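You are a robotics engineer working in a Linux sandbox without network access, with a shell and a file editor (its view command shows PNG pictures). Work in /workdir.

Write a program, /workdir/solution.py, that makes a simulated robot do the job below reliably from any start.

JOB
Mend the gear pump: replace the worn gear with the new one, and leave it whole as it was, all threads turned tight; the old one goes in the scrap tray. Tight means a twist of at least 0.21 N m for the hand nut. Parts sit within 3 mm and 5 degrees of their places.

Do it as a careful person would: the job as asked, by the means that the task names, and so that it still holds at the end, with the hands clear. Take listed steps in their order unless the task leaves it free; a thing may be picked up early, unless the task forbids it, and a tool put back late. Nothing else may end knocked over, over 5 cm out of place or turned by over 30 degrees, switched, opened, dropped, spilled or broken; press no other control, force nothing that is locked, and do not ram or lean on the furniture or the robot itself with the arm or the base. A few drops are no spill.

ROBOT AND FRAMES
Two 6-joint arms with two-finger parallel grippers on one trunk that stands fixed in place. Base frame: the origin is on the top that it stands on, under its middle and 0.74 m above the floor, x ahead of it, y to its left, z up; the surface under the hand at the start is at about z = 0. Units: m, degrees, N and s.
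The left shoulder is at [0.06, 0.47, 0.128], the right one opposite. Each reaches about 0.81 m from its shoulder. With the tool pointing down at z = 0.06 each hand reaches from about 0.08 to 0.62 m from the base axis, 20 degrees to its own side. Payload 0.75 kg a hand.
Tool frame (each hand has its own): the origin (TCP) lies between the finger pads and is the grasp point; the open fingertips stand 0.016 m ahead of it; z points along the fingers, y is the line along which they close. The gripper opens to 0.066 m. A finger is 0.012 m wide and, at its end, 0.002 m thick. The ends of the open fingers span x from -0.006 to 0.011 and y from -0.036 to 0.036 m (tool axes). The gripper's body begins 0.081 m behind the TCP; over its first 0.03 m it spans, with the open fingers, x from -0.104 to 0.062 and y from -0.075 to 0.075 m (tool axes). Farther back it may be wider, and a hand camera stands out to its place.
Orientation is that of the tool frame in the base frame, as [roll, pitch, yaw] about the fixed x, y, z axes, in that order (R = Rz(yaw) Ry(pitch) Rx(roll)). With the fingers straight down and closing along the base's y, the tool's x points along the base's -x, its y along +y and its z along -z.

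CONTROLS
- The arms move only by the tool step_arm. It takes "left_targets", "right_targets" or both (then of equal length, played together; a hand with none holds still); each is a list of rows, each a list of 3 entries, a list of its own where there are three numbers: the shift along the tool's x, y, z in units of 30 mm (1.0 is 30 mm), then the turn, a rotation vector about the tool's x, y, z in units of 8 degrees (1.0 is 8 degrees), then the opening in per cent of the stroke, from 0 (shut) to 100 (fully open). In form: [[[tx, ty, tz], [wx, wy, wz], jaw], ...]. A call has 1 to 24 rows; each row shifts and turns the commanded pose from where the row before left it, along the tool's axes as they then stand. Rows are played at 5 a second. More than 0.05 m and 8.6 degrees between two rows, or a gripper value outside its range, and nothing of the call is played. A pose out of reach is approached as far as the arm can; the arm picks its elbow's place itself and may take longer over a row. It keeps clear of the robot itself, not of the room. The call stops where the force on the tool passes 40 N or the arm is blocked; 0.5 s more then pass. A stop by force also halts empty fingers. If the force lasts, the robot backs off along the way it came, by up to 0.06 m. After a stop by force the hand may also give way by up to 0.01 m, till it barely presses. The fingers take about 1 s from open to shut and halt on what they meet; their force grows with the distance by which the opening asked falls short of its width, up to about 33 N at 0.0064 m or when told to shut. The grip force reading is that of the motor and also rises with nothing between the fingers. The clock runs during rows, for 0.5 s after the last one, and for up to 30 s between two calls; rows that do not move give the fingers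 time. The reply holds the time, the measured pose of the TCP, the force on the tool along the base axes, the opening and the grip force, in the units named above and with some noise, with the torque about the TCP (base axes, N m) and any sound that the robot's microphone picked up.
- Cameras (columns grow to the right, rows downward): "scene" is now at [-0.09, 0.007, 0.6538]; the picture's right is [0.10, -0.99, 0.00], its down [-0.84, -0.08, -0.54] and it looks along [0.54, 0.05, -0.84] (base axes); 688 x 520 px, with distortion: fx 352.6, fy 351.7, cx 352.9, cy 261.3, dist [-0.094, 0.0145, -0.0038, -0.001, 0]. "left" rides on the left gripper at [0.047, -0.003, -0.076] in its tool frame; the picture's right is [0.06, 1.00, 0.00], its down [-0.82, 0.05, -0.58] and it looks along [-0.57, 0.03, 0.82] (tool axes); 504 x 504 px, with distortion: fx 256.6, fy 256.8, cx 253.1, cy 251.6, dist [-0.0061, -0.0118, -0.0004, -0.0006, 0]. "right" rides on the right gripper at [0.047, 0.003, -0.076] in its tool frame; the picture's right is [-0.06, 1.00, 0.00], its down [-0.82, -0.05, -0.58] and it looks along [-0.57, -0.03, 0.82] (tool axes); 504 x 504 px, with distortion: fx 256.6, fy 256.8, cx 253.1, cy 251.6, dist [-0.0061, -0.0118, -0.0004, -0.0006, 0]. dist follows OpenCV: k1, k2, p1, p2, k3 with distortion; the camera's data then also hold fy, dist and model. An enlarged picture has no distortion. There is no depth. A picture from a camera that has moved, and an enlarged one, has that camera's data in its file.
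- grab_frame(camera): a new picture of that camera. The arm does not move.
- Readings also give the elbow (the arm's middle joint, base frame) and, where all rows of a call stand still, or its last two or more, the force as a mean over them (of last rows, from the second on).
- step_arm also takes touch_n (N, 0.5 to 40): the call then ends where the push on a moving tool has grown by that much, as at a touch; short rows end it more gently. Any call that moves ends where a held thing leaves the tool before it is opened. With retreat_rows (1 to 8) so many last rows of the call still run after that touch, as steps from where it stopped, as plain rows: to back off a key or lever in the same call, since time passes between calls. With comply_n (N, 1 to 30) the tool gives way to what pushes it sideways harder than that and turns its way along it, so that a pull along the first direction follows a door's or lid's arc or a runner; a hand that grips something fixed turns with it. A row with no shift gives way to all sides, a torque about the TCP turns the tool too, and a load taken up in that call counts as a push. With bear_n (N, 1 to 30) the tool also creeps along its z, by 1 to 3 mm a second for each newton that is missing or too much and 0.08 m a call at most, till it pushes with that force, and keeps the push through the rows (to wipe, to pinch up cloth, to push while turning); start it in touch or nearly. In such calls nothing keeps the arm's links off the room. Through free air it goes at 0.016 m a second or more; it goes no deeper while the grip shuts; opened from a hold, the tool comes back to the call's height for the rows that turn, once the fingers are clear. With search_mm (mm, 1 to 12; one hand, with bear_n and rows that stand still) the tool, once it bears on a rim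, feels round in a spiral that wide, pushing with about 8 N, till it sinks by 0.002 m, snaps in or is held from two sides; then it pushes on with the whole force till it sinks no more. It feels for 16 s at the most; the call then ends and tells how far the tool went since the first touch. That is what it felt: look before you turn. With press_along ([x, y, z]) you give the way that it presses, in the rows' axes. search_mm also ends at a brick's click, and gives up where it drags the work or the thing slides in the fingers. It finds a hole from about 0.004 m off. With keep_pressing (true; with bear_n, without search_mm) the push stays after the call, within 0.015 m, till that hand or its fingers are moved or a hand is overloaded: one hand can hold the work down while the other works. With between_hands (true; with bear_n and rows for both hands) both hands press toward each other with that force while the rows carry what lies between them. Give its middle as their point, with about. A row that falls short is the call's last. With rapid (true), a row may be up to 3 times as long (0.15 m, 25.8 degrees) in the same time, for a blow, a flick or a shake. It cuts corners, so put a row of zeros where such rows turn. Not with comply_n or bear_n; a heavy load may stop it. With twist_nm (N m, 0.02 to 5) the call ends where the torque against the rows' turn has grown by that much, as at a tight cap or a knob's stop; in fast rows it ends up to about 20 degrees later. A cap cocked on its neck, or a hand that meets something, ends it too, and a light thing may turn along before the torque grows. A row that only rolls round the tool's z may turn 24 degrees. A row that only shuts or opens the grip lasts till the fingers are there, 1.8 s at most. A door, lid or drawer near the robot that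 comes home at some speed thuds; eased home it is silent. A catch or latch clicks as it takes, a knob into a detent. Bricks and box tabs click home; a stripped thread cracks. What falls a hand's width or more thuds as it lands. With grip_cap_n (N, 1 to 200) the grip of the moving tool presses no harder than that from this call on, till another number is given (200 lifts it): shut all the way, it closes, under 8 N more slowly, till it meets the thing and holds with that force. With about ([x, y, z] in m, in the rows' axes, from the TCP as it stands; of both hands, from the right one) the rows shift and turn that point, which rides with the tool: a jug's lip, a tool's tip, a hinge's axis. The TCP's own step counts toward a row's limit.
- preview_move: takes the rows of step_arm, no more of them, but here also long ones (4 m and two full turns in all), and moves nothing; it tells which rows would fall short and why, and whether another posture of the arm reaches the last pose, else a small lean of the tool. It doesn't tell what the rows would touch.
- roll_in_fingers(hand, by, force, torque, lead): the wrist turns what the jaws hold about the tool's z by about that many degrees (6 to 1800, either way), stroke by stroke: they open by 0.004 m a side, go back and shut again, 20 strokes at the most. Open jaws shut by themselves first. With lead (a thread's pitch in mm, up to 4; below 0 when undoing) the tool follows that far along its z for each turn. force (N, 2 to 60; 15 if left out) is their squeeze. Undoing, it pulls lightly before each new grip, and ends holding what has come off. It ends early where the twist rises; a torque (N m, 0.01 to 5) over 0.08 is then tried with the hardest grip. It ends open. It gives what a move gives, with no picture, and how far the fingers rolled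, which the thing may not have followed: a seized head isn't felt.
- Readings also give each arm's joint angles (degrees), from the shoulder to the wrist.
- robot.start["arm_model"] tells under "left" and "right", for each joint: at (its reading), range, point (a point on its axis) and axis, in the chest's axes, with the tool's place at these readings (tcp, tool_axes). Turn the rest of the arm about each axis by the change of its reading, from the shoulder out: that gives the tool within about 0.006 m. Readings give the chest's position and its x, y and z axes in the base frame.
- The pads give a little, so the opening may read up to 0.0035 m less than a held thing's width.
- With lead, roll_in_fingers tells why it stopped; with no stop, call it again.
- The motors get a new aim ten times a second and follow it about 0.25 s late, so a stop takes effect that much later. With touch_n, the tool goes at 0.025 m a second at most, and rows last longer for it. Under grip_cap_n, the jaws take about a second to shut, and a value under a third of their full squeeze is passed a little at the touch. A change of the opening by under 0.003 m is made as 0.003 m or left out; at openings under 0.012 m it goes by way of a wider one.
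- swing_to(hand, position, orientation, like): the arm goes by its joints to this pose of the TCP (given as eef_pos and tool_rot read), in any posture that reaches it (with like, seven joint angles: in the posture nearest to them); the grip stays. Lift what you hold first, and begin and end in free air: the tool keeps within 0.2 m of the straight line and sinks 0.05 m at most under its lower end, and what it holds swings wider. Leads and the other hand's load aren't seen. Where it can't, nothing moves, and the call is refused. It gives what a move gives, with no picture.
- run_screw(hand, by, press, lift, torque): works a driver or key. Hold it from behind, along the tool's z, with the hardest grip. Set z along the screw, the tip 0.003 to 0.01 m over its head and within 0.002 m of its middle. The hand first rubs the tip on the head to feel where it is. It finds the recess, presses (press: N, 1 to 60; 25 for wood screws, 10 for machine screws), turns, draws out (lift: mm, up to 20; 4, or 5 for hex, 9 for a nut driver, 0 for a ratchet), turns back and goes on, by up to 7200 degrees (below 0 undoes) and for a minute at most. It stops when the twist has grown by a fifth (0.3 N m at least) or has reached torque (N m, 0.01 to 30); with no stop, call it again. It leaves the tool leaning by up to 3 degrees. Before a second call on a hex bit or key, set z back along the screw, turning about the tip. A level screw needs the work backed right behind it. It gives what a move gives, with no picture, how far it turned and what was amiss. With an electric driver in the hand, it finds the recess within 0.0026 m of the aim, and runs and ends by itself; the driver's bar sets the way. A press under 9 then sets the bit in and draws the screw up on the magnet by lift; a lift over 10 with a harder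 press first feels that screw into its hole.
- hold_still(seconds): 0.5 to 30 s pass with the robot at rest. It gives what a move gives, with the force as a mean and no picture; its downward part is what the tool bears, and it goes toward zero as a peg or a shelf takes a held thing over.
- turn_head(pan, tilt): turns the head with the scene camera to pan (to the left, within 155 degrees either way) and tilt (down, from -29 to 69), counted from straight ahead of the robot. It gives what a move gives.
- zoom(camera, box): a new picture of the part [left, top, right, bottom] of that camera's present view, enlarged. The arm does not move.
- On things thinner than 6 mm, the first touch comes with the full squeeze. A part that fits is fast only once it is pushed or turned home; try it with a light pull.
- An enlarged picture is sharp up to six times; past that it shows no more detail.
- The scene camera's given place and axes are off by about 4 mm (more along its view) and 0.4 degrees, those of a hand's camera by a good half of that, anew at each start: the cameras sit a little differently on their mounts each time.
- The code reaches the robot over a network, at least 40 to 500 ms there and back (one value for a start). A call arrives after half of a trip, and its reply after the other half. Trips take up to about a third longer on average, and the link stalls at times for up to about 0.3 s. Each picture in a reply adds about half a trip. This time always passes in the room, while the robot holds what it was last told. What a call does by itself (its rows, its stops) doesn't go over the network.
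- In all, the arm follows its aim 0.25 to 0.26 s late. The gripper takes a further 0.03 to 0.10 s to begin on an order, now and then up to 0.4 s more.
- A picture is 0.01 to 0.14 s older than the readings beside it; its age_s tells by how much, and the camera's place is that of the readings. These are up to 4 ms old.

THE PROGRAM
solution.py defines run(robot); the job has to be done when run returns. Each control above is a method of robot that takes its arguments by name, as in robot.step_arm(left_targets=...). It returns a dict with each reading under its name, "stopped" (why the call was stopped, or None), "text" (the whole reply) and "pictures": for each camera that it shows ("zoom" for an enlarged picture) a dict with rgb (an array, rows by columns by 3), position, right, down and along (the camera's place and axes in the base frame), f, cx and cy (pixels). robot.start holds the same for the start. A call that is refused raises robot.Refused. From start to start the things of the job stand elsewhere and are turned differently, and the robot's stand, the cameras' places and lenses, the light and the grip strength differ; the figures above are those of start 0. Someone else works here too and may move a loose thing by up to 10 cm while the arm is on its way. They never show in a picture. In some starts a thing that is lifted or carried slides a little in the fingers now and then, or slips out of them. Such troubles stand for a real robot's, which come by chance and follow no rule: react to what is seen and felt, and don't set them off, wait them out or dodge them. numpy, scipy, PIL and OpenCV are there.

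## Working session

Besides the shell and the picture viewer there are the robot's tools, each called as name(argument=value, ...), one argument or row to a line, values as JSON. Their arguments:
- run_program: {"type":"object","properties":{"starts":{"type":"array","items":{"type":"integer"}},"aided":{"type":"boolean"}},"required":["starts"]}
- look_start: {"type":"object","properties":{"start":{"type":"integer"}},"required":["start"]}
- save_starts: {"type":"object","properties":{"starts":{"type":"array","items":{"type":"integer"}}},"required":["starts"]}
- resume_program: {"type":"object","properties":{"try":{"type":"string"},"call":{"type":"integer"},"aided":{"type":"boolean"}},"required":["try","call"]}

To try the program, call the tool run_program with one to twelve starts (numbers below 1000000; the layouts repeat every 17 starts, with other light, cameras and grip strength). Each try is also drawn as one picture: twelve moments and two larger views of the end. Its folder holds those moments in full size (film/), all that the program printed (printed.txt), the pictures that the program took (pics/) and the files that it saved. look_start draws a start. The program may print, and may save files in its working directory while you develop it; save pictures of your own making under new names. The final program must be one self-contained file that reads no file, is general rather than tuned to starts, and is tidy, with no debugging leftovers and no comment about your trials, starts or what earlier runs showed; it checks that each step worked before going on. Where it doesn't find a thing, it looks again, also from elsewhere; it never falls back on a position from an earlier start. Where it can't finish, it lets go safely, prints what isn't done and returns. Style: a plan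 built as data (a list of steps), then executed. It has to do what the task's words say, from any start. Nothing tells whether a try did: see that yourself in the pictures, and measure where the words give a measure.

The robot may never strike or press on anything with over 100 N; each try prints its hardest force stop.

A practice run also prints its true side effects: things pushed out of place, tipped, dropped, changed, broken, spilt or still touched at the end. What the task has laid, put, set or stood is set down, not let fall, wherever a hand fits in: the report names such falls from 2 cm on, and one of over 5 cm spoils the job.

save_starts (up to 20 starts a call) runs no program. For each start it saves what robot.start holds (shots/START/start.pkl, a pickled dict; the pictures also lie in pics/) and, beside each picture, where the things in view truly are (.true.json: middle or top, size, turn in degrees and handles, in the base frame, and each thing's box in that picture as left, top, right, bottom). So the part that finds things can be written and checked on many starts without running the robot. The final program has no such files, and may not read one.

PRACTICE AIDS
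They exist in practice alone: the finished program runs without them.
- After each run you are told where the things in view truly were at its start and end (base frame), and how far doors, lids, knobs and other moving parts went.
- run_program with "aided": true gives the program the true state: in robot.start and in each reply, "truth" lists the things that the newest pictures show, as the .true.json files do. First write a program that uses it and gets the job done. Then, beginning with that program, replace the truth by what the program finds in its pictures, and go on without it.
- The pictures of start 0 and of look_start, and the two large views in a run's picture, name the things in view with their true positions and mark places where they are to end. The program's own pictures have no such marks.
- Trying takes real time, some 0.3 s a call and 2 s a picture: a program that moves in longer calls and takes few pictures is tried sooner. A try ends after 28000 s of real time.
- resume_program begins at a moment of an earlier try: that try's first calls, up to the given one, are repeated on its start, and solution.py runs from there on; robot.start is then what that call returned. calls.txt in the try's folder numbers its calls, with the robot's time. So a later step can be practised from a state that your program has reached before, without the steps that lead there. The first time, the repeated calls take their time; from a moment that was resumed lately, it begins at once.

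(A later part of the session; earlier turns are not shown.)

```bash
cd /workdir; ls; ls src work runs; wc -l src/*
```

```text
__pycache__
mk
pics
runs
shots
solution.py
src
start0
work
runs:
002_start0
003_start0
004_start3
005_start1
005_start5
006_start5
007_start3
008_start3
009_start3
010_start3
011_start3
012_start3
013_start0
013_start1
013_start2
013_start4
013_start5
013_start6
013_start7
013_start8

src:
10_geom.py
20_solids.py
25_parts.py
30_view.py
40_arm.py
50_eye.py
55_things.py
60_bench.py
70_fitter.py
90_plan.py

work:
a.png
ba.py
dev_head.py
dims.py
he.pkl
leaf.png
lib.py
m0.png
m1.png
m2.png
mont.py
parts.png
show.py
src_old
t1.py
t10.py
t11.py
t12.py
t2.py
t3.py
t4.py
t5.py
t6.py
t7.py
t8.py
t9.py
x1.py
x2.py
x3.py
x4.py
x5.py
   75 src/10_geom.py
  149 src/20_solids.py
   61 src/25_parts.py
  204 src/30_view.py
  212 src/40_arm.py
   74 src/50_eye.py
   62 src/55_things.py
  240 src/60_bench.py
  255 src/70_fitter.py
   51 src/90_plan.py
 1383 total
```

```bash
cd /workdir; cat src/10_geom.py src/20_solids.py src/25_parts.py src/30_view.py
```

```text
from dataclasses import dataclass
from itertools import combinations

import cv2
import numpy as np
from scipy import linalg, ndimage
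from scipy.spatial.transform import Rotation

MM = 1e-3
DEG = np.pi / 180


# ----------------------------------------------------------------------------
# Poses: 4 x 4 matrices. A twist is a shift followed by a rotation vector.
# ----------------------------------------------------------------------------

def make_pose(position=(0, 0, 0), axes=np.eye(3)):
    pose = np.eye(4)
    pose[:3, :3], pose[:3, 3] = axes, position
    return pose


def shift(x=0.0, y=0.0, z=0.0):
    return make_pose((x, y, z))


def from_twist(twist):
    return make_pose(twist[:3], Rotation.from_rotvec(twist[3:]).as_matrix())


def to_twist(pose):
    return np.r_[pose[:3, 3], Rotation.from_matrix(pose[:3, :3]).as_rotvec()]


def turn(x=0.0, y=0.0, z=0.0):
    return from_twist([0, 0, 0, x, y, z])


def inv(pose):
    return make_pose(-pose[:3, :3].T @ pose[:3, 3], pose[:3, :3].T)


def apply(pose, points):
    return np.asarray(points) @ pose[:3, :3].T + pose[:3, 3]


def level(position, yaw=0.0):
    """The pose of a thing that stands upright."""
    return shift(*position) @ turn(z=yaw)


def downward(position, yaw=0.0):
    """A tool pose with the fingers down and the camera's side toward yaw."""
    return level(position, yaw) @ turn(x=np.pi)


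def yaw_of(pose):
    return np.arctan2(pose[1, 0], pose[0, 0])


def tilt_of(pose):
    return np.arccos(np.clip(pose[2, 2], -1, 1))


def wrap(angle, period=2 * np.pi):
    return (angle + period / 2) % period - period / 2


def norm(vector):
    return np.linalg.norm(vector, axis=-1)


def spread(xy, z, tilt, yaw):
    """The covariance of a twist, from standard deviations in millimetres and degrees."""
    return np.diag([xy * MM, xy * MM, z * MM, tilt * DEG, tilt * DEG, yaw * DEG]) ** 2


# ----------------------------------------------------------------------------
# Solids: they give the edges to look for and tell what they hide.
# ----------------------------------------------------------------------------

def resample(corners, spacing, closed=True):
    """Evenly spaced points along a polyline, with their tangents."""
    corners = np.asarray(corners, float)
    if closed:
        corners = np.vstack([corners, corners[:1]])
    run = np.r_[0, np.cumsum(norm(np.diff(corners, axis=0)))]
    count = max(int(run[-1] / spacing), 20 if closed else 3)
    at = (np.arange(count) + 0.5) * run[-1] / count

    def along(s):
        return np.column_stack([np.interp(s, run, column) for column in corners.T])

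    tangents = along(at + 0.2 * MM) - along(at - 0.2 * MM)
    return along(at), tangents / norm(tangents)[:, None]


def lifted(flat, z):
    return np.column_stack([flat, np.full(len(flat), z)])


class Prism:
    """An upright solid on a rounded rectangle; sizes are given in mm.

    shows names its useful edges: (t)op, (b)ottom and the (s)ides of a cylinder.
    """

    def __init__(self, length, width, corner, z, at=(0, 0), holes=(), shows='t', spacing=2.0):
        self.core = (np.array([length, width]) / 2 - corner) * MM
        self.corner = corner * MM
        self.bottom, self.top = z[0] * MM, z[1] * MM
        self.at = np.array(at) * MM
        self.holes = [(np.array([x * MM, 0]), bore * MM / 2) for x, bore in holes]
        self.shows = shows
        self.rim = resample(self.outline() + self.at, spacing * MM)
        angles = np.linspace(0, 2 * np.pi, 48, endpoint=False)
        ring = np.column_stack([np.cos(angles), -np.sin(angles)])
        self.hole_rims = [resample(at + radius * ring, 1.2 * MM) for at, radius in self.holes]

    def outline(self):
        arcs = []
        for quarter, signs in enumerate([(1, 1), (-1, 1), (-1, -1), (1, -1)]):
            angles = (quarter + np.linspace(0, 1, 13)) * np.pi / 2
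            arcs.append(self.core * signs + self.corner * np.column_stack([np.cos(angles), np.sin(angles)]))
        return np.vstack(arcs)

    def gap(self, flat):
        """How far points lie outside the outline."""
        over = np.abs(flat - self.at) - self.core
        return norm(np.maximum(over, 0)) + np.minimum(over.max(-1), 0) - self.corner

    def edges(self, eye):
        """Points and tangents of the edges that face the eye."""
        near, far = (self.top, self.bottom) if eye[2] > self.bottom else (self.bottom, self.top)
        flat, tangents = self.rim
        found = []
        if 't' in self.shows:
            found += [(lifted(p, near), lifted(t, 0)) for p, t in [self.rim] + self.hole_rims]
        if 'b' in self.shows:
            facing = ((eye[:2] - flat) * tangents[:, ::-1] * [1, -1]).sum(1) / norm(eye - lifted(flat, far))
            wide = facing * abs(near - far) > 1.5 * MM
            found.append((lifted(flat[wide], far), lifted(tangents[wide], 0)))
        away = eye[:2] - self.at
        if 's' in self.shows and norm(away) > 2 * self.corner:
            for sign in (1, -1):
                angle = np.arctan2(away[1], away[0]) + sign * np.arccos(self.corner / norm(away))
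                x, y = self.at + self.corner * np.array([np.cos(angle), np.sin(angle)])
                ends = [(x, y, self.bottom), (x, y, self.top)][::sign]
                found.append(resample(ends, 2 * MM, closed=False))
        return found

    def hides(self, points, eye, margin):
        """Which points have this solid between them and the eye."""
        rise = eye[2] - points[:, 2]
        rise = np.where(np.abs(rise) < 1e-6, 1e-6, rise)
        ends = np.sort((np.array([[self.bottom], [self.top]]) - points[:, 2]) / rise, axis=0)
        first, last = np.maximum(ends[0], 0), np.minimum(ends[1], 1)
        crossing = np.flatnonzero(last - first > 1e-4)
        parts = np.linspace(first[crossing], last[crossing], 9)[..., None]
        flat = points[crossing, :2] * (1 - parts) + eye[:2] * parts
        gap = self.gap(flat)
        for at, radius in self.holes:
            gap = np.maximum(gap, radius - norm(flat - at))
        hidden = np.zeros(len(points), bool)
        hidden[crossing] = (gap < margin).any(0)
        return hidden


class Cog(Prism):
    """A toothed wheel; flank lists the radius and half width along a tooth."""

    def __init__(self, teeth, flank, z):
        self.teeth, self.flank = teeth, np.array(flank) * MM
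        super().__init__(2 * flank[-1][0], 2 * flank[-1][0], flank[-1][0], z, spacing=1.0)

    def outline(self):
        tooth = lifted(np.vstack([self.flank * [1, -1], self.flank[::-1]]), 0)
        return np.vstack([apply(turn(z=2 * np.pi * n / self.teeth), tooth)[:, :2] for n in range(self.teeth)])


class Walls(Prism):
    """A prism that is hollow but for its thin sides."""

    def gap(self, flat):
        return np.abs(super().gap(flat) + 2 * MM) - 2 * MM


def cylinder(diameter, z, at=(0, 0), **more):
    return Prism(diameter, diameter, diameter / 2, z, at, **more)


def visible_edges(shape, pose, others=()):
    """Edge points, tangents and solid numbers of a shape.

    pose and the poses of the others, (shape, pose) pairs, are in the camera's frame.
    """
    eye = inv(pose)[:3, 3]
    found = [(p, t, np.full(len(p), n)) for n, solid in enumerate(shape) for p, t in solid.edges(eye)]
    points, tangents, owner = (np.concatenate(column) for column in zip(*found))
    hidden = np.zeros(len(points), bool)
    for n, solid in enumerate(shape):
        own = owner == n
        hidden[own] |= solid.hides(points[own], eye, -0.15 * MM)
        hidden[~own] |= solid.hides(points[~own], eye, 0.4 * MM)
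    for other, other_pose in others:
        into = inv(other_pose) @ pose
        for solid in other:
            hidden |= solid.hides(apply(into, points), apply(into, eye), 1.2 * MM)
    return points[~hidden], tangents[~hidden], owner[~hidden]


def corners_of(shape, pose):
    return apply(pose, np.vstack([lifted(s.rim[0], z) for s in shape for z in (s.bottom, s.top)]))


def clearance(points, things):
    """The least distance of each set of points from these (shape, pose) pairs."""
    least = np.full(points.shape[:-2], np.inf)
    for shape, pose in things:
        local = apply(inv(pose), points)
        for solid in shape:
            beyond = np.maximum(local[..., 2] - solid.top, solid.bottom - local[..., 2])
            least = np.minimum(least, np.maximum(solid.gap(local[..., :2]), beyond).min(-1))
    return least


# ----------------------------------------------------------------------------
# The shapes of the things, each upright on its own origin with x along its length
# ----------------------------------------------------------------------------

STROKE = 66 * MM
TIP = 15.6 * MM  # the fingertips, ahead of the TCP

STUDS = (46, -46)
POCKETS = (15.4, -15.4)
STUD_TOP = 94.3 * MM
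PUMP = ([Prism(159.6, 89.8, 1, (0, 7.4)),
         Prism(115.8, 57.5, 10.2, (7.4, 47.9), spacing=1.5),
         Prism(25, 92, 1, (16, 40), shows='')]
        + [cylinder(6, (10.3, 11.35), (x, y)) for x in (70, -70) for y in (35, -35)]
        + [cylinder(8, (48, 93), (x, 0), shows='') for x in STUDS]
        + [cylinder(6, (93, 94.3), (x, 0)) for x in STUDS])
PLATE_HOLES = [(x, 9.55) for x in STUDS] + [(x, 13.3) for x in POCKETS]
WEAR_PLATE = [Prism(113.85, 47.85, 10, (0, 8), holes=PLATE_HOLES, spacing=1.5)]
BEARING_PLATE = [Prism(113.9, 50.95, 10, (0, 10), holes=PLATE_HOLES, spacing=1.5)]
COVER = [Prism(113.4, 53.5, 9.9, (0, 9), holes=[(x, 10) for x in STUDS], spacing=1.5),
         Prism(42, 22, 3, (9, 21), shows='')]
NUT = [cylinder(28.6, (0, 17.2), holes=[(0, 8.4)], spacing=1.2)]
GEAR = [Cog(10, [(10.75, 1.85), (13.6, 2.16), (15.8, 1.81), (17.7, 0.67)], (8, 32.4)),
        cylinder(12, (32.4, 48.4), shows=''), cylinder(9, (48.5, 50))]
TRAY = [Walls(129, 109.6, 9.5, (0, 35), spacing=3)]
ROBOT_POST = [cylinder(110, (0, 700))]
ARM_FOOT = [cylinder(220, (0, 15)), cylinder(150, (15, 150))]


class Fingers:
    """The outline of the fingers as the hand's camera sees it, in the tool's frame."""

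    INNER_ROOT, TIP_BACK, TIP_FRONT = (-17.44, 4.56, -30), (-1.06, 0, 15.37), (8.94, 0, 15.33)
    TIP_OUTER, OUTER_ROOT = (8.94, 1.69, 15.33), (13.93, 12.94, -10)
    SHADOW = [(-28.3, 7.6, -60), TIP_BACK, TIP_FRONT, TIP_OUTER, (15.9, 17.4, -20),
              (15.9, 90, -20), (-28.3, 90, -60)]

    def __init__(self, opening):
        self.half = opening / 2 - 0.07 * MM

    def place(self, corners, side):
        return (np.array(corners) * MM + [0, self.half, 0]) * [1, side, 1]

    def edges(self, eye):
        lines = [(self.INNER_ROOT, self.TIP_BACK), (self.TIP_BACK, self.TIP_FRONT),
                 (self.TIP_OUTER, self.OUTER_ROOT)]
        return [resample(self.place(line, side), MM, closed=False) for line in lines for side in (1, -1)]

    def hides(self, points, eye, margin):
        return np.zeros(len(points), bool)


def hand_points(opening):
    """Points on the outside of the fingers and the gripper's body, in the tool's frame."""
    fingers = [(x, side * y, TIP - rise) for rise in np.arange(0, 91, 10) * MM for side in (1, -1)
               for x in (-1 * MM - 0.36 * rise, 4 * MM, 9 * MM + 0.2 * rise)
               for y in (opening / 2, opening / 2 + 2 * MM + 0.45 * rise)]
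    body = [(x, y, -0.081) for x in np.linspace(-0.104, 0.062, 9) for y in np.linspace(-0.075, 0.075, 7)]
    return np.array(fingers + body)


# ----------------------------------------------------------------------------
# Pictures, and fitting shapes to their edges
# ----------------------------------------------------------------------------

class View:
    """A picture with its lens. pose is the camera's place in the base frame."""

    def __init__(self, picture, mat=np.zeros(3)):
        self.mat = mat
        self.rgb = cv2.GaussianBlur(np.asarray(picture['rgb'], np.float32), (0, 0), 0.7)
        self.focal = np.array([picture['f'], picture.get('fy', picture['f'])])
        self.centre = np.array([picture['cx'], picture['cy']])
        self.dist = np.asarray(picture.get('dist', np.zeros(5)), float)
        self.size = np.array(self.rgb.shape[1::-1])
        axes = np.column_stack([picture['right'], picture['down'], picture['along']])
        self.pose = make_pose(picture['position'], Rotation.from_matrix(axes).as_matrix())
        self.blocked = np.zeros(self.rgb.shape[:2], np.uint8)

    def project(self, points):
        """Pixels of points given in the camera's frame."""
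        depth = np.maximum(points[..., 2], 1e-3)
        x, y = np.clip(points[..., 0] / depth, -1.4, 1.4), np.clip(points[..., 1] / depth, -1.4, 1.4)
        k1, k2, p1, p2, k3 = self.dist
        r2 = x * x + y * y
        gain = 1 + r2 * (k1 + r2 * (k2 + r2 * k3))
        bent = np.stack([x * gain + 2 * p1 * x * y + p2 * (r2 + 2 * x * x),
                         y * gain + 2 * p2 * x * y + p1 * (r2 + 2 * y * y)], -1)
        return bent * self.focal + self.centre

    def pixels_of(self, points):
        """Pixels of points given in the base frame."""
        return self.project(apply(inv(self.pose), points))

    def shows(self, pixels, border=4):
        inside = ((pixels >= border) & (pixels <= self.size - 1 - border)).all(-1)
        index = np.clip(np.rint(pixels), 0, self.size - 1).astype(int)
        return inside & (self.blocked[index[..., 1], index[..., 0]] == 0)

    def colours(self, pixels):
        return cv2.remap(self.rgb, pixels.astype(np.float32), None, cv2.INTER_LINEAR,
                         borderMode=cv2.BORDER_REPLICATE)

    def tints_at(self, points):
        """Warmth, greenness and brightness beyond the mat's for a table of points; NaN where unseen."""
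        pixels = self.pixels_of(points)
        red, green, blue = np.moveaxis(np.log(self.colours(pixels) + 4), -1, 0)
        tints = np.stack([red - blue, green - (red + blue) / 2, (red + green + blue) / 3], -1)
        return np.where(self.shows(pixels)[..., None], tints - self.mat, np.nan)

    def steps_across(self, pixels, normals, reach):
        """Offsets and strengths of the colour steps along each normal."""
        offsets = np.arange(-reach - 1, reach + 1.01, 0.5)
        strips = self.colours(pixels[:, None] + offsets[:, None] * normals[:, None])
        slope = ndimage.gaussian_filter1d(norm(strips[:, 2:] - strips[:, :-2]), 0.8, axis=1)
        left, middle, right = slope[:, :-2], slope[:, 1:-1], slope[:, 2:]
        beside = ndimage.maximum_filter1d(middle, 13, axis=1)
        peak = (middle > left) & (middle >= right) & (middle > 3.5) & (middle > 0.25 * beside)
        refined = 0.25 * (left - right) / np.minimum(left - 2 * middle + right, -1e-6)
        return offsets[2:-2] + np.where(peak, refined, 0), np.where(peak, middle, 0)


@dataclass
class Fit:
    pose: np.ndarray         # of the shape, in the camera's frame
    support: float           # share of its visible edges that were found
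    count: int               # number of edge points found
    information: np.ndarray  # inverse covariance of a twist in the shape's frame


def edge_pixels(view, pose, points, tangents):
    """Where edge points appear, and the edges' normals there."""
    pixels = view.project(apply(pose, points))
    ahead = view.project(apply(pose, points + tangents * 0.1 * MM)) - pixels
    return pixels, ahead[:, ::-1] * [-1, 1] / np.maximum(norm(ahead), 1e-9)[:, None]


def fit_edges(view, shape, guess, doubt, others=(), reaches=(8, 5, 3, 2, 1.5), start=None, glare=0.001):
    """Moves a shape from its guessed pose in the camera's frame onto the picture's edges.

    doubt is the guess's covariance; glare is by how many pixels all edges may seem to swell.
    """
    pose, swell = guess if start is None else start, 0.0
    prior = linalg.block_diag(np.linalg.inv(doubt), glare ** -2)
    nudges = [from_twist(row) for row in np.eye(6) * 1e-5]
    for reach in reaches:
        points, tangents, _ = visible_edges(shape, pose, others)
        shown = view.shows(view.project(apply(pose, points)))
        if shown.sum() < 12:
            return Fit(guess, 0.0, 0, np.zeros((6, 6)))
        points = points[shown]
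        pixels, normals = edge_pixels(view, pose, points, tangents[shown])
        offsets, strength = view.steps_across(pixels, normals, reach + 2)
        merit = strength / (strength + 12)

        def travel(to):
            return ((view.project(apply(to, points)) - pixels) * normals).sum(1)

        slopes = np.column_stack([travel(pose @ nudge) * 1e5 for nudge in nudges] + [np.ones(len(points))])
        each = np.arange(len(points))
        for width in (reach * 0.8, reach * 0.6, reach * 0.45):
            misses = offsets - travel(pose)[:, None] - swell
            liking = merit * np.exp(-0.5 * (misses / width) ** 2)
            best = liking.argmax(1)
            miss, weight = misses[each, best], liking[each, best] / width ** 2
            information = slopes.T @ (slopes * weight[:, None])
            pull = slopes.T @ (weight * miss) - prior @ np.r_[to_twist(inv(guess) @ pose), swell]
            step = np.linalg.solve(information + prior, pull)
            pose, swell = pose @ from_twist(step[:6]), swell + step[6]
    found = (np.abs(miss) < 0.6 * reaches[-1]) & (weight > 0)
    return Fit(pose, found.mean(), int(found.sum()), information[:6, :6])


def best_alignment(view, shape, guesses, reach, others=()):
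    """The guess that meets the most edges when slid at its height by up to reach pixels, and where to."""
    soft = cv2.GaussianBlur(view.rgb, (0, 0), 1.0)
    across, down = cv2.Sobel(soft, -1, 1, 0) / 8, cv2.Sobel(soft, -1, 0, 1) / 8
    maps = []
    for angle in np.arange(8) * np.pi / 8:
        c, s = np.float32(np.cos(angle)), np.float32(np.sin(angle))
        step = np.maximum(norm(across * c + down * s) - 1.5 * norm(down * c - across * s), 0)
        step = np.where(view.blocked, 0, step / (step + 8))
        maps.append(np.pad(cv2.GaussianBlur(cv2.dilate(step, np.ones((3, 3))), (0, 0), 1.0), reach))
    ranked = []
    for guess in guesses:
        points, tangents, _ = visible_edges(shape, guess, others)
        pixels, normals = edge_pixels(view, guess, points, tangents)
        inside = ((pixels >= 0) & (pixels <= view.size - 1)).all(1)
        ways = np.rint(np.arctan2(normals[:, 1], normals[:, 0]) * 8 / np.pi).astype(int) % 8
        score = np.zeros((2 * reach + 1, 2 * reach + 1), np.float32)
        for (u, v), way in zip(np.rint(pixels[inside]).astype(int), ways[inside]):
            score += maps[way][v:v + 2 * reach + 1, u:u + 2 * reach + 1]
        slide = np.array(cv2.minMaxLoc(score)[3]) - reach
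        middle = apply(guess, points).mean(0) if len(points) else guess[:3, 3]
        ray, up = middle + np.r_[slide / view.focal * middle[2], 0], view.pose[2, :3]
        slid = shift(*ray * (middle @ up) / (ray @ up) - middle) @ guess
        ranked.append((score.max() / (inside.sum() + 10), guess, slid))
    return max(ranked, key=lambda entry: entry[0])[1:]


def find_shape(view, shape, guesses, slack, doubt, others=(), **options):
    """Fits a shape that is within slack, sideways, of one of these poses of the base frame."""
    guesses = [inv(view.pose) @ guess for guess in guesses]
    reach = int(np.clip(slack * view.focal[0] / guesses[0][2, 3], 4, 110))
    guess, start = best_alignment(view, shape, guesses, reach, others)
    if reach > 20:
        up = start[:3, :3].T @ view.pose[2, :3]
        start = best_alignment(view, shape, [start @ turn(*up * k * DEG) for k in (0, -2, 2)], 12, others)[1]
    return fit_edges(view, shape, guess, doubt, others, start=start, **options)


# ----------------------------------------------------------------------------
# Colours, each told by how it differs from the mat in the same camera
# ----------------------------------------------------------------------------

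@dataclass
class Colour:
    warmth: float
    green: float
    darkest: float
    brightest: float
    play: float

    def likeness(self, tints):
        warmth, green, brightness = np.moveaxis(tints, -1, 0)
        shade = brightness - np.clip(brightness, self.darkest, self.brightest)
        off = ((warmth - self.warmth) ** 2 + 3 * (green - self.green) ** 2) / self.play ** 2 + (shade / 0.15) ** 2
        return np.nan_to_num(np.exp(-0.5 * off))


MAT = Colour(0, 0, -0.5, 0.5, 0.1)
BLACK = Colour(0.28, -0.02, -2.0, -0.35, 0.11)
STEEL = Colour(0.33, -0.01, -0.1, 1.2, 0.11)
WHITE = Colour(0.31, 0, 0.15, 1.2, 0.11)
BRONZE = Colour(0.93, 0.09, -0.2, 0.7, 0.2)
BRASS = Colour(0.56, 0.04, -0.3, 0.8, 0.11)
BROWN = Colour(0.65, -0.02, -1.4, -0.4, 0.14)
RED = Colour(1.12, -0.41, -0.6, 0.3, 0.3)

CELL = 3 * MM
AREA = np.stack(np.meshgrid(np.arange(-0.09, 0.54, CELL), np.arange(-0.12, 0.63, CELL), indexing='ij'), -1)


def tints_over(view, height):
    """The colours of the left arm's area, as if all that is seen lay at this height."""
    return view.tints_at(np.dstack([AREA, np.full(AREA.shape[:2], height)]))


def mat_tint(view):
    """The colour of the mat, which is the largest and bluest thing in view."""
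    tints = tints_over(view, 0).reshape(-1, 3)
    tints = tints[np.isfinite(tints[:, 0])]
    return np.median(tints[np.abs(tints[:, 0] - np.percentile(tints[:, 0], 20)) < 0.1], axis=0)


def patches(view, colour, size, height):
    """The places and strengths of patches with this colour and size, the clearest first."""
    likeness = colour.likeness(tints_over(view, height))
    middle, around = (ndimage.gaussian_filter(likeness, size / CELL * part) for part in (0.3, 0.7))
    score = middle - around
    peaks = (score == ndimage.maximum_filter(score, int(size / CELL))) & (score > 0.06)
    order = np.argsort(-score[peaks])
    return list(zip(AREA[peaks][order], score[peaks][order]))
```

```bash
cd /workdir; cat src/40_arm.py src/50_eye.py src/55_things.py
```

```text
# ----------------------------------------------------------------------------
# The arm: its readings are corrected by what its camera sees, and its commands
# lead each joint by that joint's friction.
# ----------------------------------------------------------------------------

JOINTS = [0, 1, 3, 4, 5, 6]
JOINT_STIFFNESS = 200  # N m per radian
WRIST_END = 165 * DEG


class Trouble(Exception):
    """A step did not come out as it should."""


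class Arm:
    def __init__(self, robot):
        self.robot = robot
        model = robot.start['arm_model']['left']
        chest = make_pose(robot.start['chest position'], np.transpose(robot.start['chest axes']))
        self.pivots = apply(chest, model['point'])[JOINTS]
        axes = np.array(model['axis'])[JOINTS] @ chest[:3, :3].T
        self.axes = axes / norm(axes)[:, None]
        self.model_angles = np.array(model['at'])[JOINTS] * DEG
        self.ranges = np.array(model['range'])[JOINTS] * DEG
        tool_axes = Rotation.from_matrix(np.transpose(model['tool_axes'])).as_matrix()
        self.model_pose = chest @ make_pose(model['tcp'], tool_axes)
        self.sightings = []
        self.usual_leads = np.array([[-0.25, -1.2, -0.35, -0.25, -0.45, -0.3],
                                     [0.25, 0.45, 0.3, 0.3, 0.15, 0.25]]) * DEG
        self.leads = self.usual_leads.copy()
        self.load = 0.0
        self.rows = []
        self.note(robot.start)
        self.command = self.reading
        self.jaw = min(self.opening, STROKE)

    def note(self, reply):
        self.reply = reply
        axes = Rotation.from_euler('xyz', reply['left_tool_rot'], degrees=True).as_matrix()
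        self.reading = make_pose(reply['left_eef_pos'], axes)
        self.angles = np.array(reply['left_joint angles'])[JOINTS] * DEG
        self.opening = reply['left_opening']
        self.force = np.array(reply['left_contact_force'])

    def chain(self, angles):
        """The tool's pose at these joint angles, and the twist that each joint gives it."""
        moved, lines = np.eye(4), []
        for pivot, axis, angle in zip(self.pivots, self.axes, angles - self.model_angles):
            lines.append((apply(moved, pivot), moved[:3, :3] @ axis))
            moved = moved @ shift(*pivot) @ turn(*axis * angle) @ shift(*-pivot)
        pose = moved @ self.model_pose
        pivots, axes = map(np.array, zip(*lines))
        pivots, axes = apply(inv(pose), pivots), axes @ pose[:3, :3]
        return pose, np.hstack([np.cross(pivots, axes), axes]).T

    def angles_for(self, reading):
        """The joint angles, near the present ones, at which the tool would read like this."""
        angles = self.angles
        goal = self.chain(angles)[0] @ inv(self.reading) @ reading
        for _ in range(25):
            pose, jacobian = self.chain(angles)
            step = np.linalg.lstsq(jacobian, to_twist(inv(pose) @ goal), rcond=1e-4)[0]
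            angles = angles + step / max(1, np.abs(step).max() / 0.35)
            if np.abs(step).max() < 1e-5:
                break
        return wrap(angles)

    def error_at(self, angles):
        """The twist from the read to the true tool pose in this posture, with its covariance."""
        jacobian = self.chain(angles)[1]
        information, pull = np.eye(6) / (3 * DEG) ** 2, np.zeros(6)
        apart = [norm((angles - posture) * [0.6, 1, 1, 1, 1, 0.3]) + 0.05 * abs(load - self.load)
                 for posture, load, _, _ in self.sightings]
        for rank, index in enumerate(np.argsort(apart)[:8]):
            offsets, certainty = self.sightings[index][2:]
            drift = (0.03 * DEG + 0.01 * apart[index]) ** 2 * (1 + rank)
            weight = np.linalg.solve(np.eye(6) + certainty * drift, certainty)
            information, pull = information + weight, pull + weight @ offsets
        covariance = np.linalg.inv(information)
        return jacobian @ covariance @ pull, jacobian @ covariance @ jacobian.T

    def learn(self, reading, true_pose, information):
        """Keeps a sighting of the tool's true pose as offsets of the joints."""
        angles = self.angles_for(reading)
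        jacobian = self.chain(angles)[1]
        offsets = np.linalg.solve(jacobian, to_twist(inv(reading) @ true_pose))
        self.sightings.append((angles, self.load, offsets, jacobian.T @ information @ jacobian))

    @property
    def pose(self):
        """Where the tool truly is."""
        return self.reading @ from_twist(self.error_at(self.angles)[0])

    def reading_for(self, pose):
        reading = pose
        for _ in range(2):
            reading = pose @ inv(from_twist(self.error_at(self.angles_for(reading))[0]))
        return reading

    def reaches(self, pose):
        angles = self.angles_for(pose)
        margin = np.minimum(angles - self.ranges[:, 0], self.ranges[:, 1] - angles).min()
        return margin > 6 * DEG and norm(self.chain(angles)[0][:3, 3] - pose[:3, 3]) < 5 * MM

    def led(self, reading, angles, urge=0):
        """The command for this reading, as each joint is urged on (1), back (-1) or not at all."""
        pose, jacobian = self.chain(angles)
        rest = self.leads.mean(0)
        lead = rest + np.abs(urge) * (np.where(urge > 0, self.leads[1], self.leads[0]) - rest)
        lead[:3] += pose[2, :3] @ jacobian[:3, :3] * self.load / JOINT_STIFFNESS
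        return reading @ from_twist(jacobian @ lead)

    def queue(self, pose, pace=25 * MM, roll=0.0, turn_pace=8 * DEG):
        """Adds rows that go straight to this command, rolling by about that angle."""
        start = self.command
        way, change = pose[:3, 3] - start[:3, 3], inv(start) @ pose
        roll += wrap(np.arctan2(change[1, 0] - change[0, 1], change[0, 0] + change[1, 1]) - roll)
        lean = to_twist(change @ turn(z=-roll))[3:]
        count = np.ceil(max(norm(way) / pace, np.hypot(norm(lean), roll) / turn_pace, 1))
        for part in np.arange(1, count + 1) / count:
            pose = shift(*way * part) @ start @ turn(*lean * part) @ turn(z=roll * part)
            step = to_twist(inv(self.command) @ pose).round(9)
            self.rows.append([(step[:3] / 0.03).tolist(), (step[3:] / (8 * DEG)).tolist(),
                              float(np.clip(100 * self.jaw / STROKE, 0, 100))])
            self.command = pose

    def queue_rest(self):
        """Adds a row after which the arm pushes no way."""
        self.queue(self.led(self.reading, self.angles))

    def queue_jaw(self, width):
        self.jaw = width
        self.queue(self.command)
        self.queue(self.command)

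    def queue_roll(self, angle, pace=None):
        self.queue(self.command @ turn(z=angle), roll=angle, turn_pace=pace or 23.8 * DEG)

    def play(self, **options):
        """Plays the queued rows. Tells whether all were played; only an asked-for stop may end them."""
        rows, self.rows = self.rows, []
        for first in range(0, len(rows), 24):
            self.note(self.robot.step_arm(left_targets=rows[first:first + 24], **options))
            if self.reply['stopped']:
                self.command = self.reading
                if not options:
                    raise Trouble(self.reply['stopped'])
                return False
        return True

    def aim(self, pose):
        """The reading and joint angles for a true pose, and the roll that leads there."""
        goal = self.reading_for(pose)
        angles = self.angles_for(goal)
        if (angles < self.ranges[:, 0]).any() or (angles > self.ranges[:, 1]).any():
            raise Trouble('a pose is out of reach')
        return goal, angles, (angles - self.angles) @ [1, 0, 0, 0, 0, -1]

    def left_over(self, goal):
        twist = to_twist(inv(self.reading) @ goal)
        if norm(twist[:3]) > 20 * MM or norm(twist[3:]) > 6 * DEG:
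            raise Trouble('the arm fell short of a pose')
        return twist

    def push(self, pose, pace=25 * MM, **options):
        """One straight move to a true pose; it may end in touch with something."""
        goal, angles, roll = self.aim(pose)
        urge = np.clip((angles - self.angles) / (0.15 * DEG), -1, 1)
        if norm(goal[:3, 3] - self.reading[:3, 3]) > pace:
            self.queue(self.led(self.reading, self.angles, urge))
        self.queue(self.led(goal, angles, urge), pace, roll)
        return self.play(**options)

    def move(self, pose, pace=25 * MM):
        """One straight move through free air. What is left over refines the leads."""
        goal, angles, _ = self.aim(pose)
        urge = np.clip((angles - self.angles) / (0.15 * DEG), -1, 1)
        self.push(pose, pace)
        left_over = np.linalg.solve(self.chain(self.angles)[1], self.left_over(goal))
        self.leads += 0.4 * np.clip(left_over, -0.3 * DEG, 0.3 * DEG) * np.array([1 - urge, 1 + urge]) / 2
        self.leads = np.clip(self.leads, self.usual_leads - 0.8 * DEG, self.usual_leads + 0.8 * DEG)

    def travel(self, pose, height):
        """Up to this height, across and down to within a few mm of a true pose."""
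        goal, angles, roll = self.aim(pose)
        rise, drop = (max(height - end[2, 3], 0) for end in (self.pose, pose))
        self.queue(shift(z=rise) @ self.led(self.reading, self.angles))
        self.queue(self.command)
        if abs(roll) > 40 * DEG:
            ahead = np.clip(roll, self.angles[5] - WRIST_END, self.angles[5] + WRIST_END)
            self.queue_roll(ahead)
            roll -= ahead
        end = self.led(goal, angles)
        self.queue(shift(z=drop) @ end, 30 * MM, roll)
        self.queue(self.command)
        self.queue(end)
        self.play()
        self.left_over(goal)

    def miss(self, pose, ahead):
        """How far a point ahead of the TCP is from where this pose has it: sideways, up, tilted, turned."""
        off = to_twist(inv(pose @ shift(z=ahead)) @ self.pose @ shift(z=ahead))
        return np.array([norm(off[:2]), abs(off[2]), norm(off[3:5]), abs(off[5])])

    def settle(self, pose, within, tries=5, ahead=TIP):
        """Corrects until the tool is within so many mm and degrees of the pose."""
        for _ in range(tries):
            if (self.miss(pose, ahead) < np.multiply(within, [MM, MM, DEG, DEG])).all():
                return
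            self.move(pose, 12 * MM)


# ----------------------------------------------------------------------------
# The hand's camera
# ----------------------------------------------------------------------------

def adjoint(pose):
    """Carries twists from a frame with this pose into the frame that the pose is given in."""
    axes = pose[:3, :3]
    return np.block([[axes, np.cross(pose[:3, 3], axes.T).T], [np.zeros((3, 3)), axes]])


def box_around(view, points, margin, least):
    """A box with the picture's proportions that holds these points of the base frame."""
    pixels = np.clip(view.pixels_of(points), 0, view.size)
    low, high = pixels.min(0) - margin, pixels.max(0) + margin
    size = view.size * np.clip(((high - low) / view.size).max(), least, 0.98)
    corner = np.clip((low + high - size) / 2, 0, view.size - size)
    return [int(value) for value in np.r_[corner, corner + size]]


class HandCamera:
    DESIGN_PLACE = np.array([47.0, -2.9, -75.8]) * MM

    def __init__(self, robot, arm):
        self.robot, self.arm = robot, arm
        self.lens = View(robot.start['pictures']['left'])
        self.mount = make_pose(self.DESIGN_PLACE, (inv(arm.reading) @ self.lens.pose)[:3, :3])
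        self.stated_mount = self.mount
        self.mat = np.zeros(3)
        self.stated_error = (self.lens.pose - arm.reading @ self.mount)[:3, 3]

    def look(self, at=None):
        """A picture, enlarged on these points of the base frame if any are given."""
        if at is None:
            view = View(self.robot.grab_frame(camera='left')['pictures']['left'], self.mat)
        else:
            self.lens.pose = self.arm.pose @ self.mount
            box = box_around(self.lens, at, 14, 0.25)
            view = View(self.robot.zoom(camera='left', box=box)['pictures']['zoom'], self.mat)
        self.arm.reading = shift(*-self.stated_error) @ view.pose @ inv(self.stated_mount)
        view.pose = self.arm.pose @ self.mount
        fingers = Fingers(self.arm.opening)
        for side in (1, -1):
            outline = resample(fingers.place(fingers.SHADOW, side), MM)[0]
            cv2.fillPoly(view.blocked, [np.rint(view.project(apply(inv(self.mount), outline))).astype(np.int32)], 1)
        view.blocked = cv2.dilate(view.blocked, np.ones((9, 9)))
        return view

    def calibrate(self):
        """Finds the camera's true place on the hand from the outline of the open fingers."""
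        fingers = [Fingers(self.arm.opening)]
        ends = np.vstack([points for points, _ in fingers[0].edges(None)])
        view = self.look(apply(self.arm.pose, np.vstack([ends * 1.2, ends + [0.01, 0, 0]])))
        view.blocked[:] = 0
        guess = inv(self.stated_mount)
        start = best_alignment(view, fingers, [shift(z=z * MM) @ guess for z in range(-10, 11, 2)], 45)[1]
        fit = fit_edges(view, fingers, guess, spread(3, 3, 0.15, 0.15), reaches=(5, 3, 2, 1.5, 1), start=start)
        if fit.support > 0.85:
            self.mount = inv(fit.pose)
        return fit.support > 0.85

    def doubt(self, pose):
        """The covariance of where a thing that truly has this pose will appear."""
        into_thing = adjoint(inv(pose) @ self.arm.pose)
        doubt = 4 * self.arm.error_at(self.arm.angles)[1] + spread(0.5, 0.5, 0.15, 0.15)
        return into_thing @ doubt @ into_thing.T

    def adopt(self, view, pump_pose, fit):
        """Corrects the arm's readings by where the pump appears in this picture."""
        view.pose = pump_pose @ inv(fit.pose)
        tool = view.pose @ inv(self.mount)
        into_pump = adjoint(inv(pump_pose) @ tool)
        self.arm.learn(self.arm.reading, tool, into_pump.T @ fit.information @ into_pump / 4)


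# ----------------------------------------------------------------------------
# The loose things
# ----------------------------------------------------------------------------

PITCH = 1.25 * MM
THREAD = 8 * MM  # how far a nut rises until it is off its thread
TRAY_FLOOR = 4 * MM


@dataclass(eq=False)
class Thing:
    shape: list
    colour: Colour
    size: float                # of its patch of colour
    period: float              # the turn after which it looks the same; 0 if it is round
    hold: tuple                # how far behind its middle the TCP goes, and how high the fingertips
    width: float = 0.0         # between the fingers
    weight: float = 0.0
    entry: float = 0.0         # how far over its home it first meets the pump
    home: np.ndarray = None    # in the pump's frame
    pose: np.ndarray = None    # as last known, in the base frame

    @property
    def height(self):
        return max(solid.top for solid in self.shape)

    @property
    def is_plate(self):
        return self.period == np.pi and self.home is not None

    @property
    def jaw(self):
        """The opening with which to reach round it."""
        return STROKE if self.is_plate else self.width + (14 if self.period else 7) * MM

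    def grasp(self, yaw=0.0):
        """The tool's pose in this thing's frame."""
        return downward((0, 0, self.hold[1] + TIP), yaw) @ shift(x=-self.hold[0])

    def turned(self, pose):
        """This pose at all turns that look different."""
        return [pose @ turn(z=yaw) for yaw in np.arange(0, self.period or DEG, 4.5 * DEG)]


def loose_things():
    def nut(x):
        return Thing(NUT, BLACK, 0.029, 0, (0, 9 * MM), 28.4 * MM, 0.4, STUD_TOP - 0.075, shift(x * MM, 0, 0.075))

    def plate(shape, colour, width, weight, z):
        return Thing(shape, colour, 0.06, np.pi, (3.5 * MM, 2 * MM), width * MM, weight, STUD_TOP - z, shift(z=z))

    def gear(colour):
        return Thing(GEAR, colour, 0.036, 36 * DEG, (3.5 * MM, 35.5 * MM), 12 * MM, 1.2, 25 * MM)

    return {'left nut': nut(STUDS[0]), 'right nut': nut(STUDS[1]),
            'cover': plate(COVER, STEEL, 53.8, 4.3, 0.066),
            'bearing plate': plate(BEARING_PLATE, BRONZE, 50.8, 4.5, 0.056),
            'wear plate': plate(WEAR_PLATE, WHITE, 47.9, 0.6, 0.048),
            'drive gear': gear(STEEL), 'worn gear': gear(BROWN), 'new gear': gear(BRASS),
            'tray': Thing(TRAY, RED, 0.11, np.pi, (0, 40 * MM), 12 * MM)}
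```

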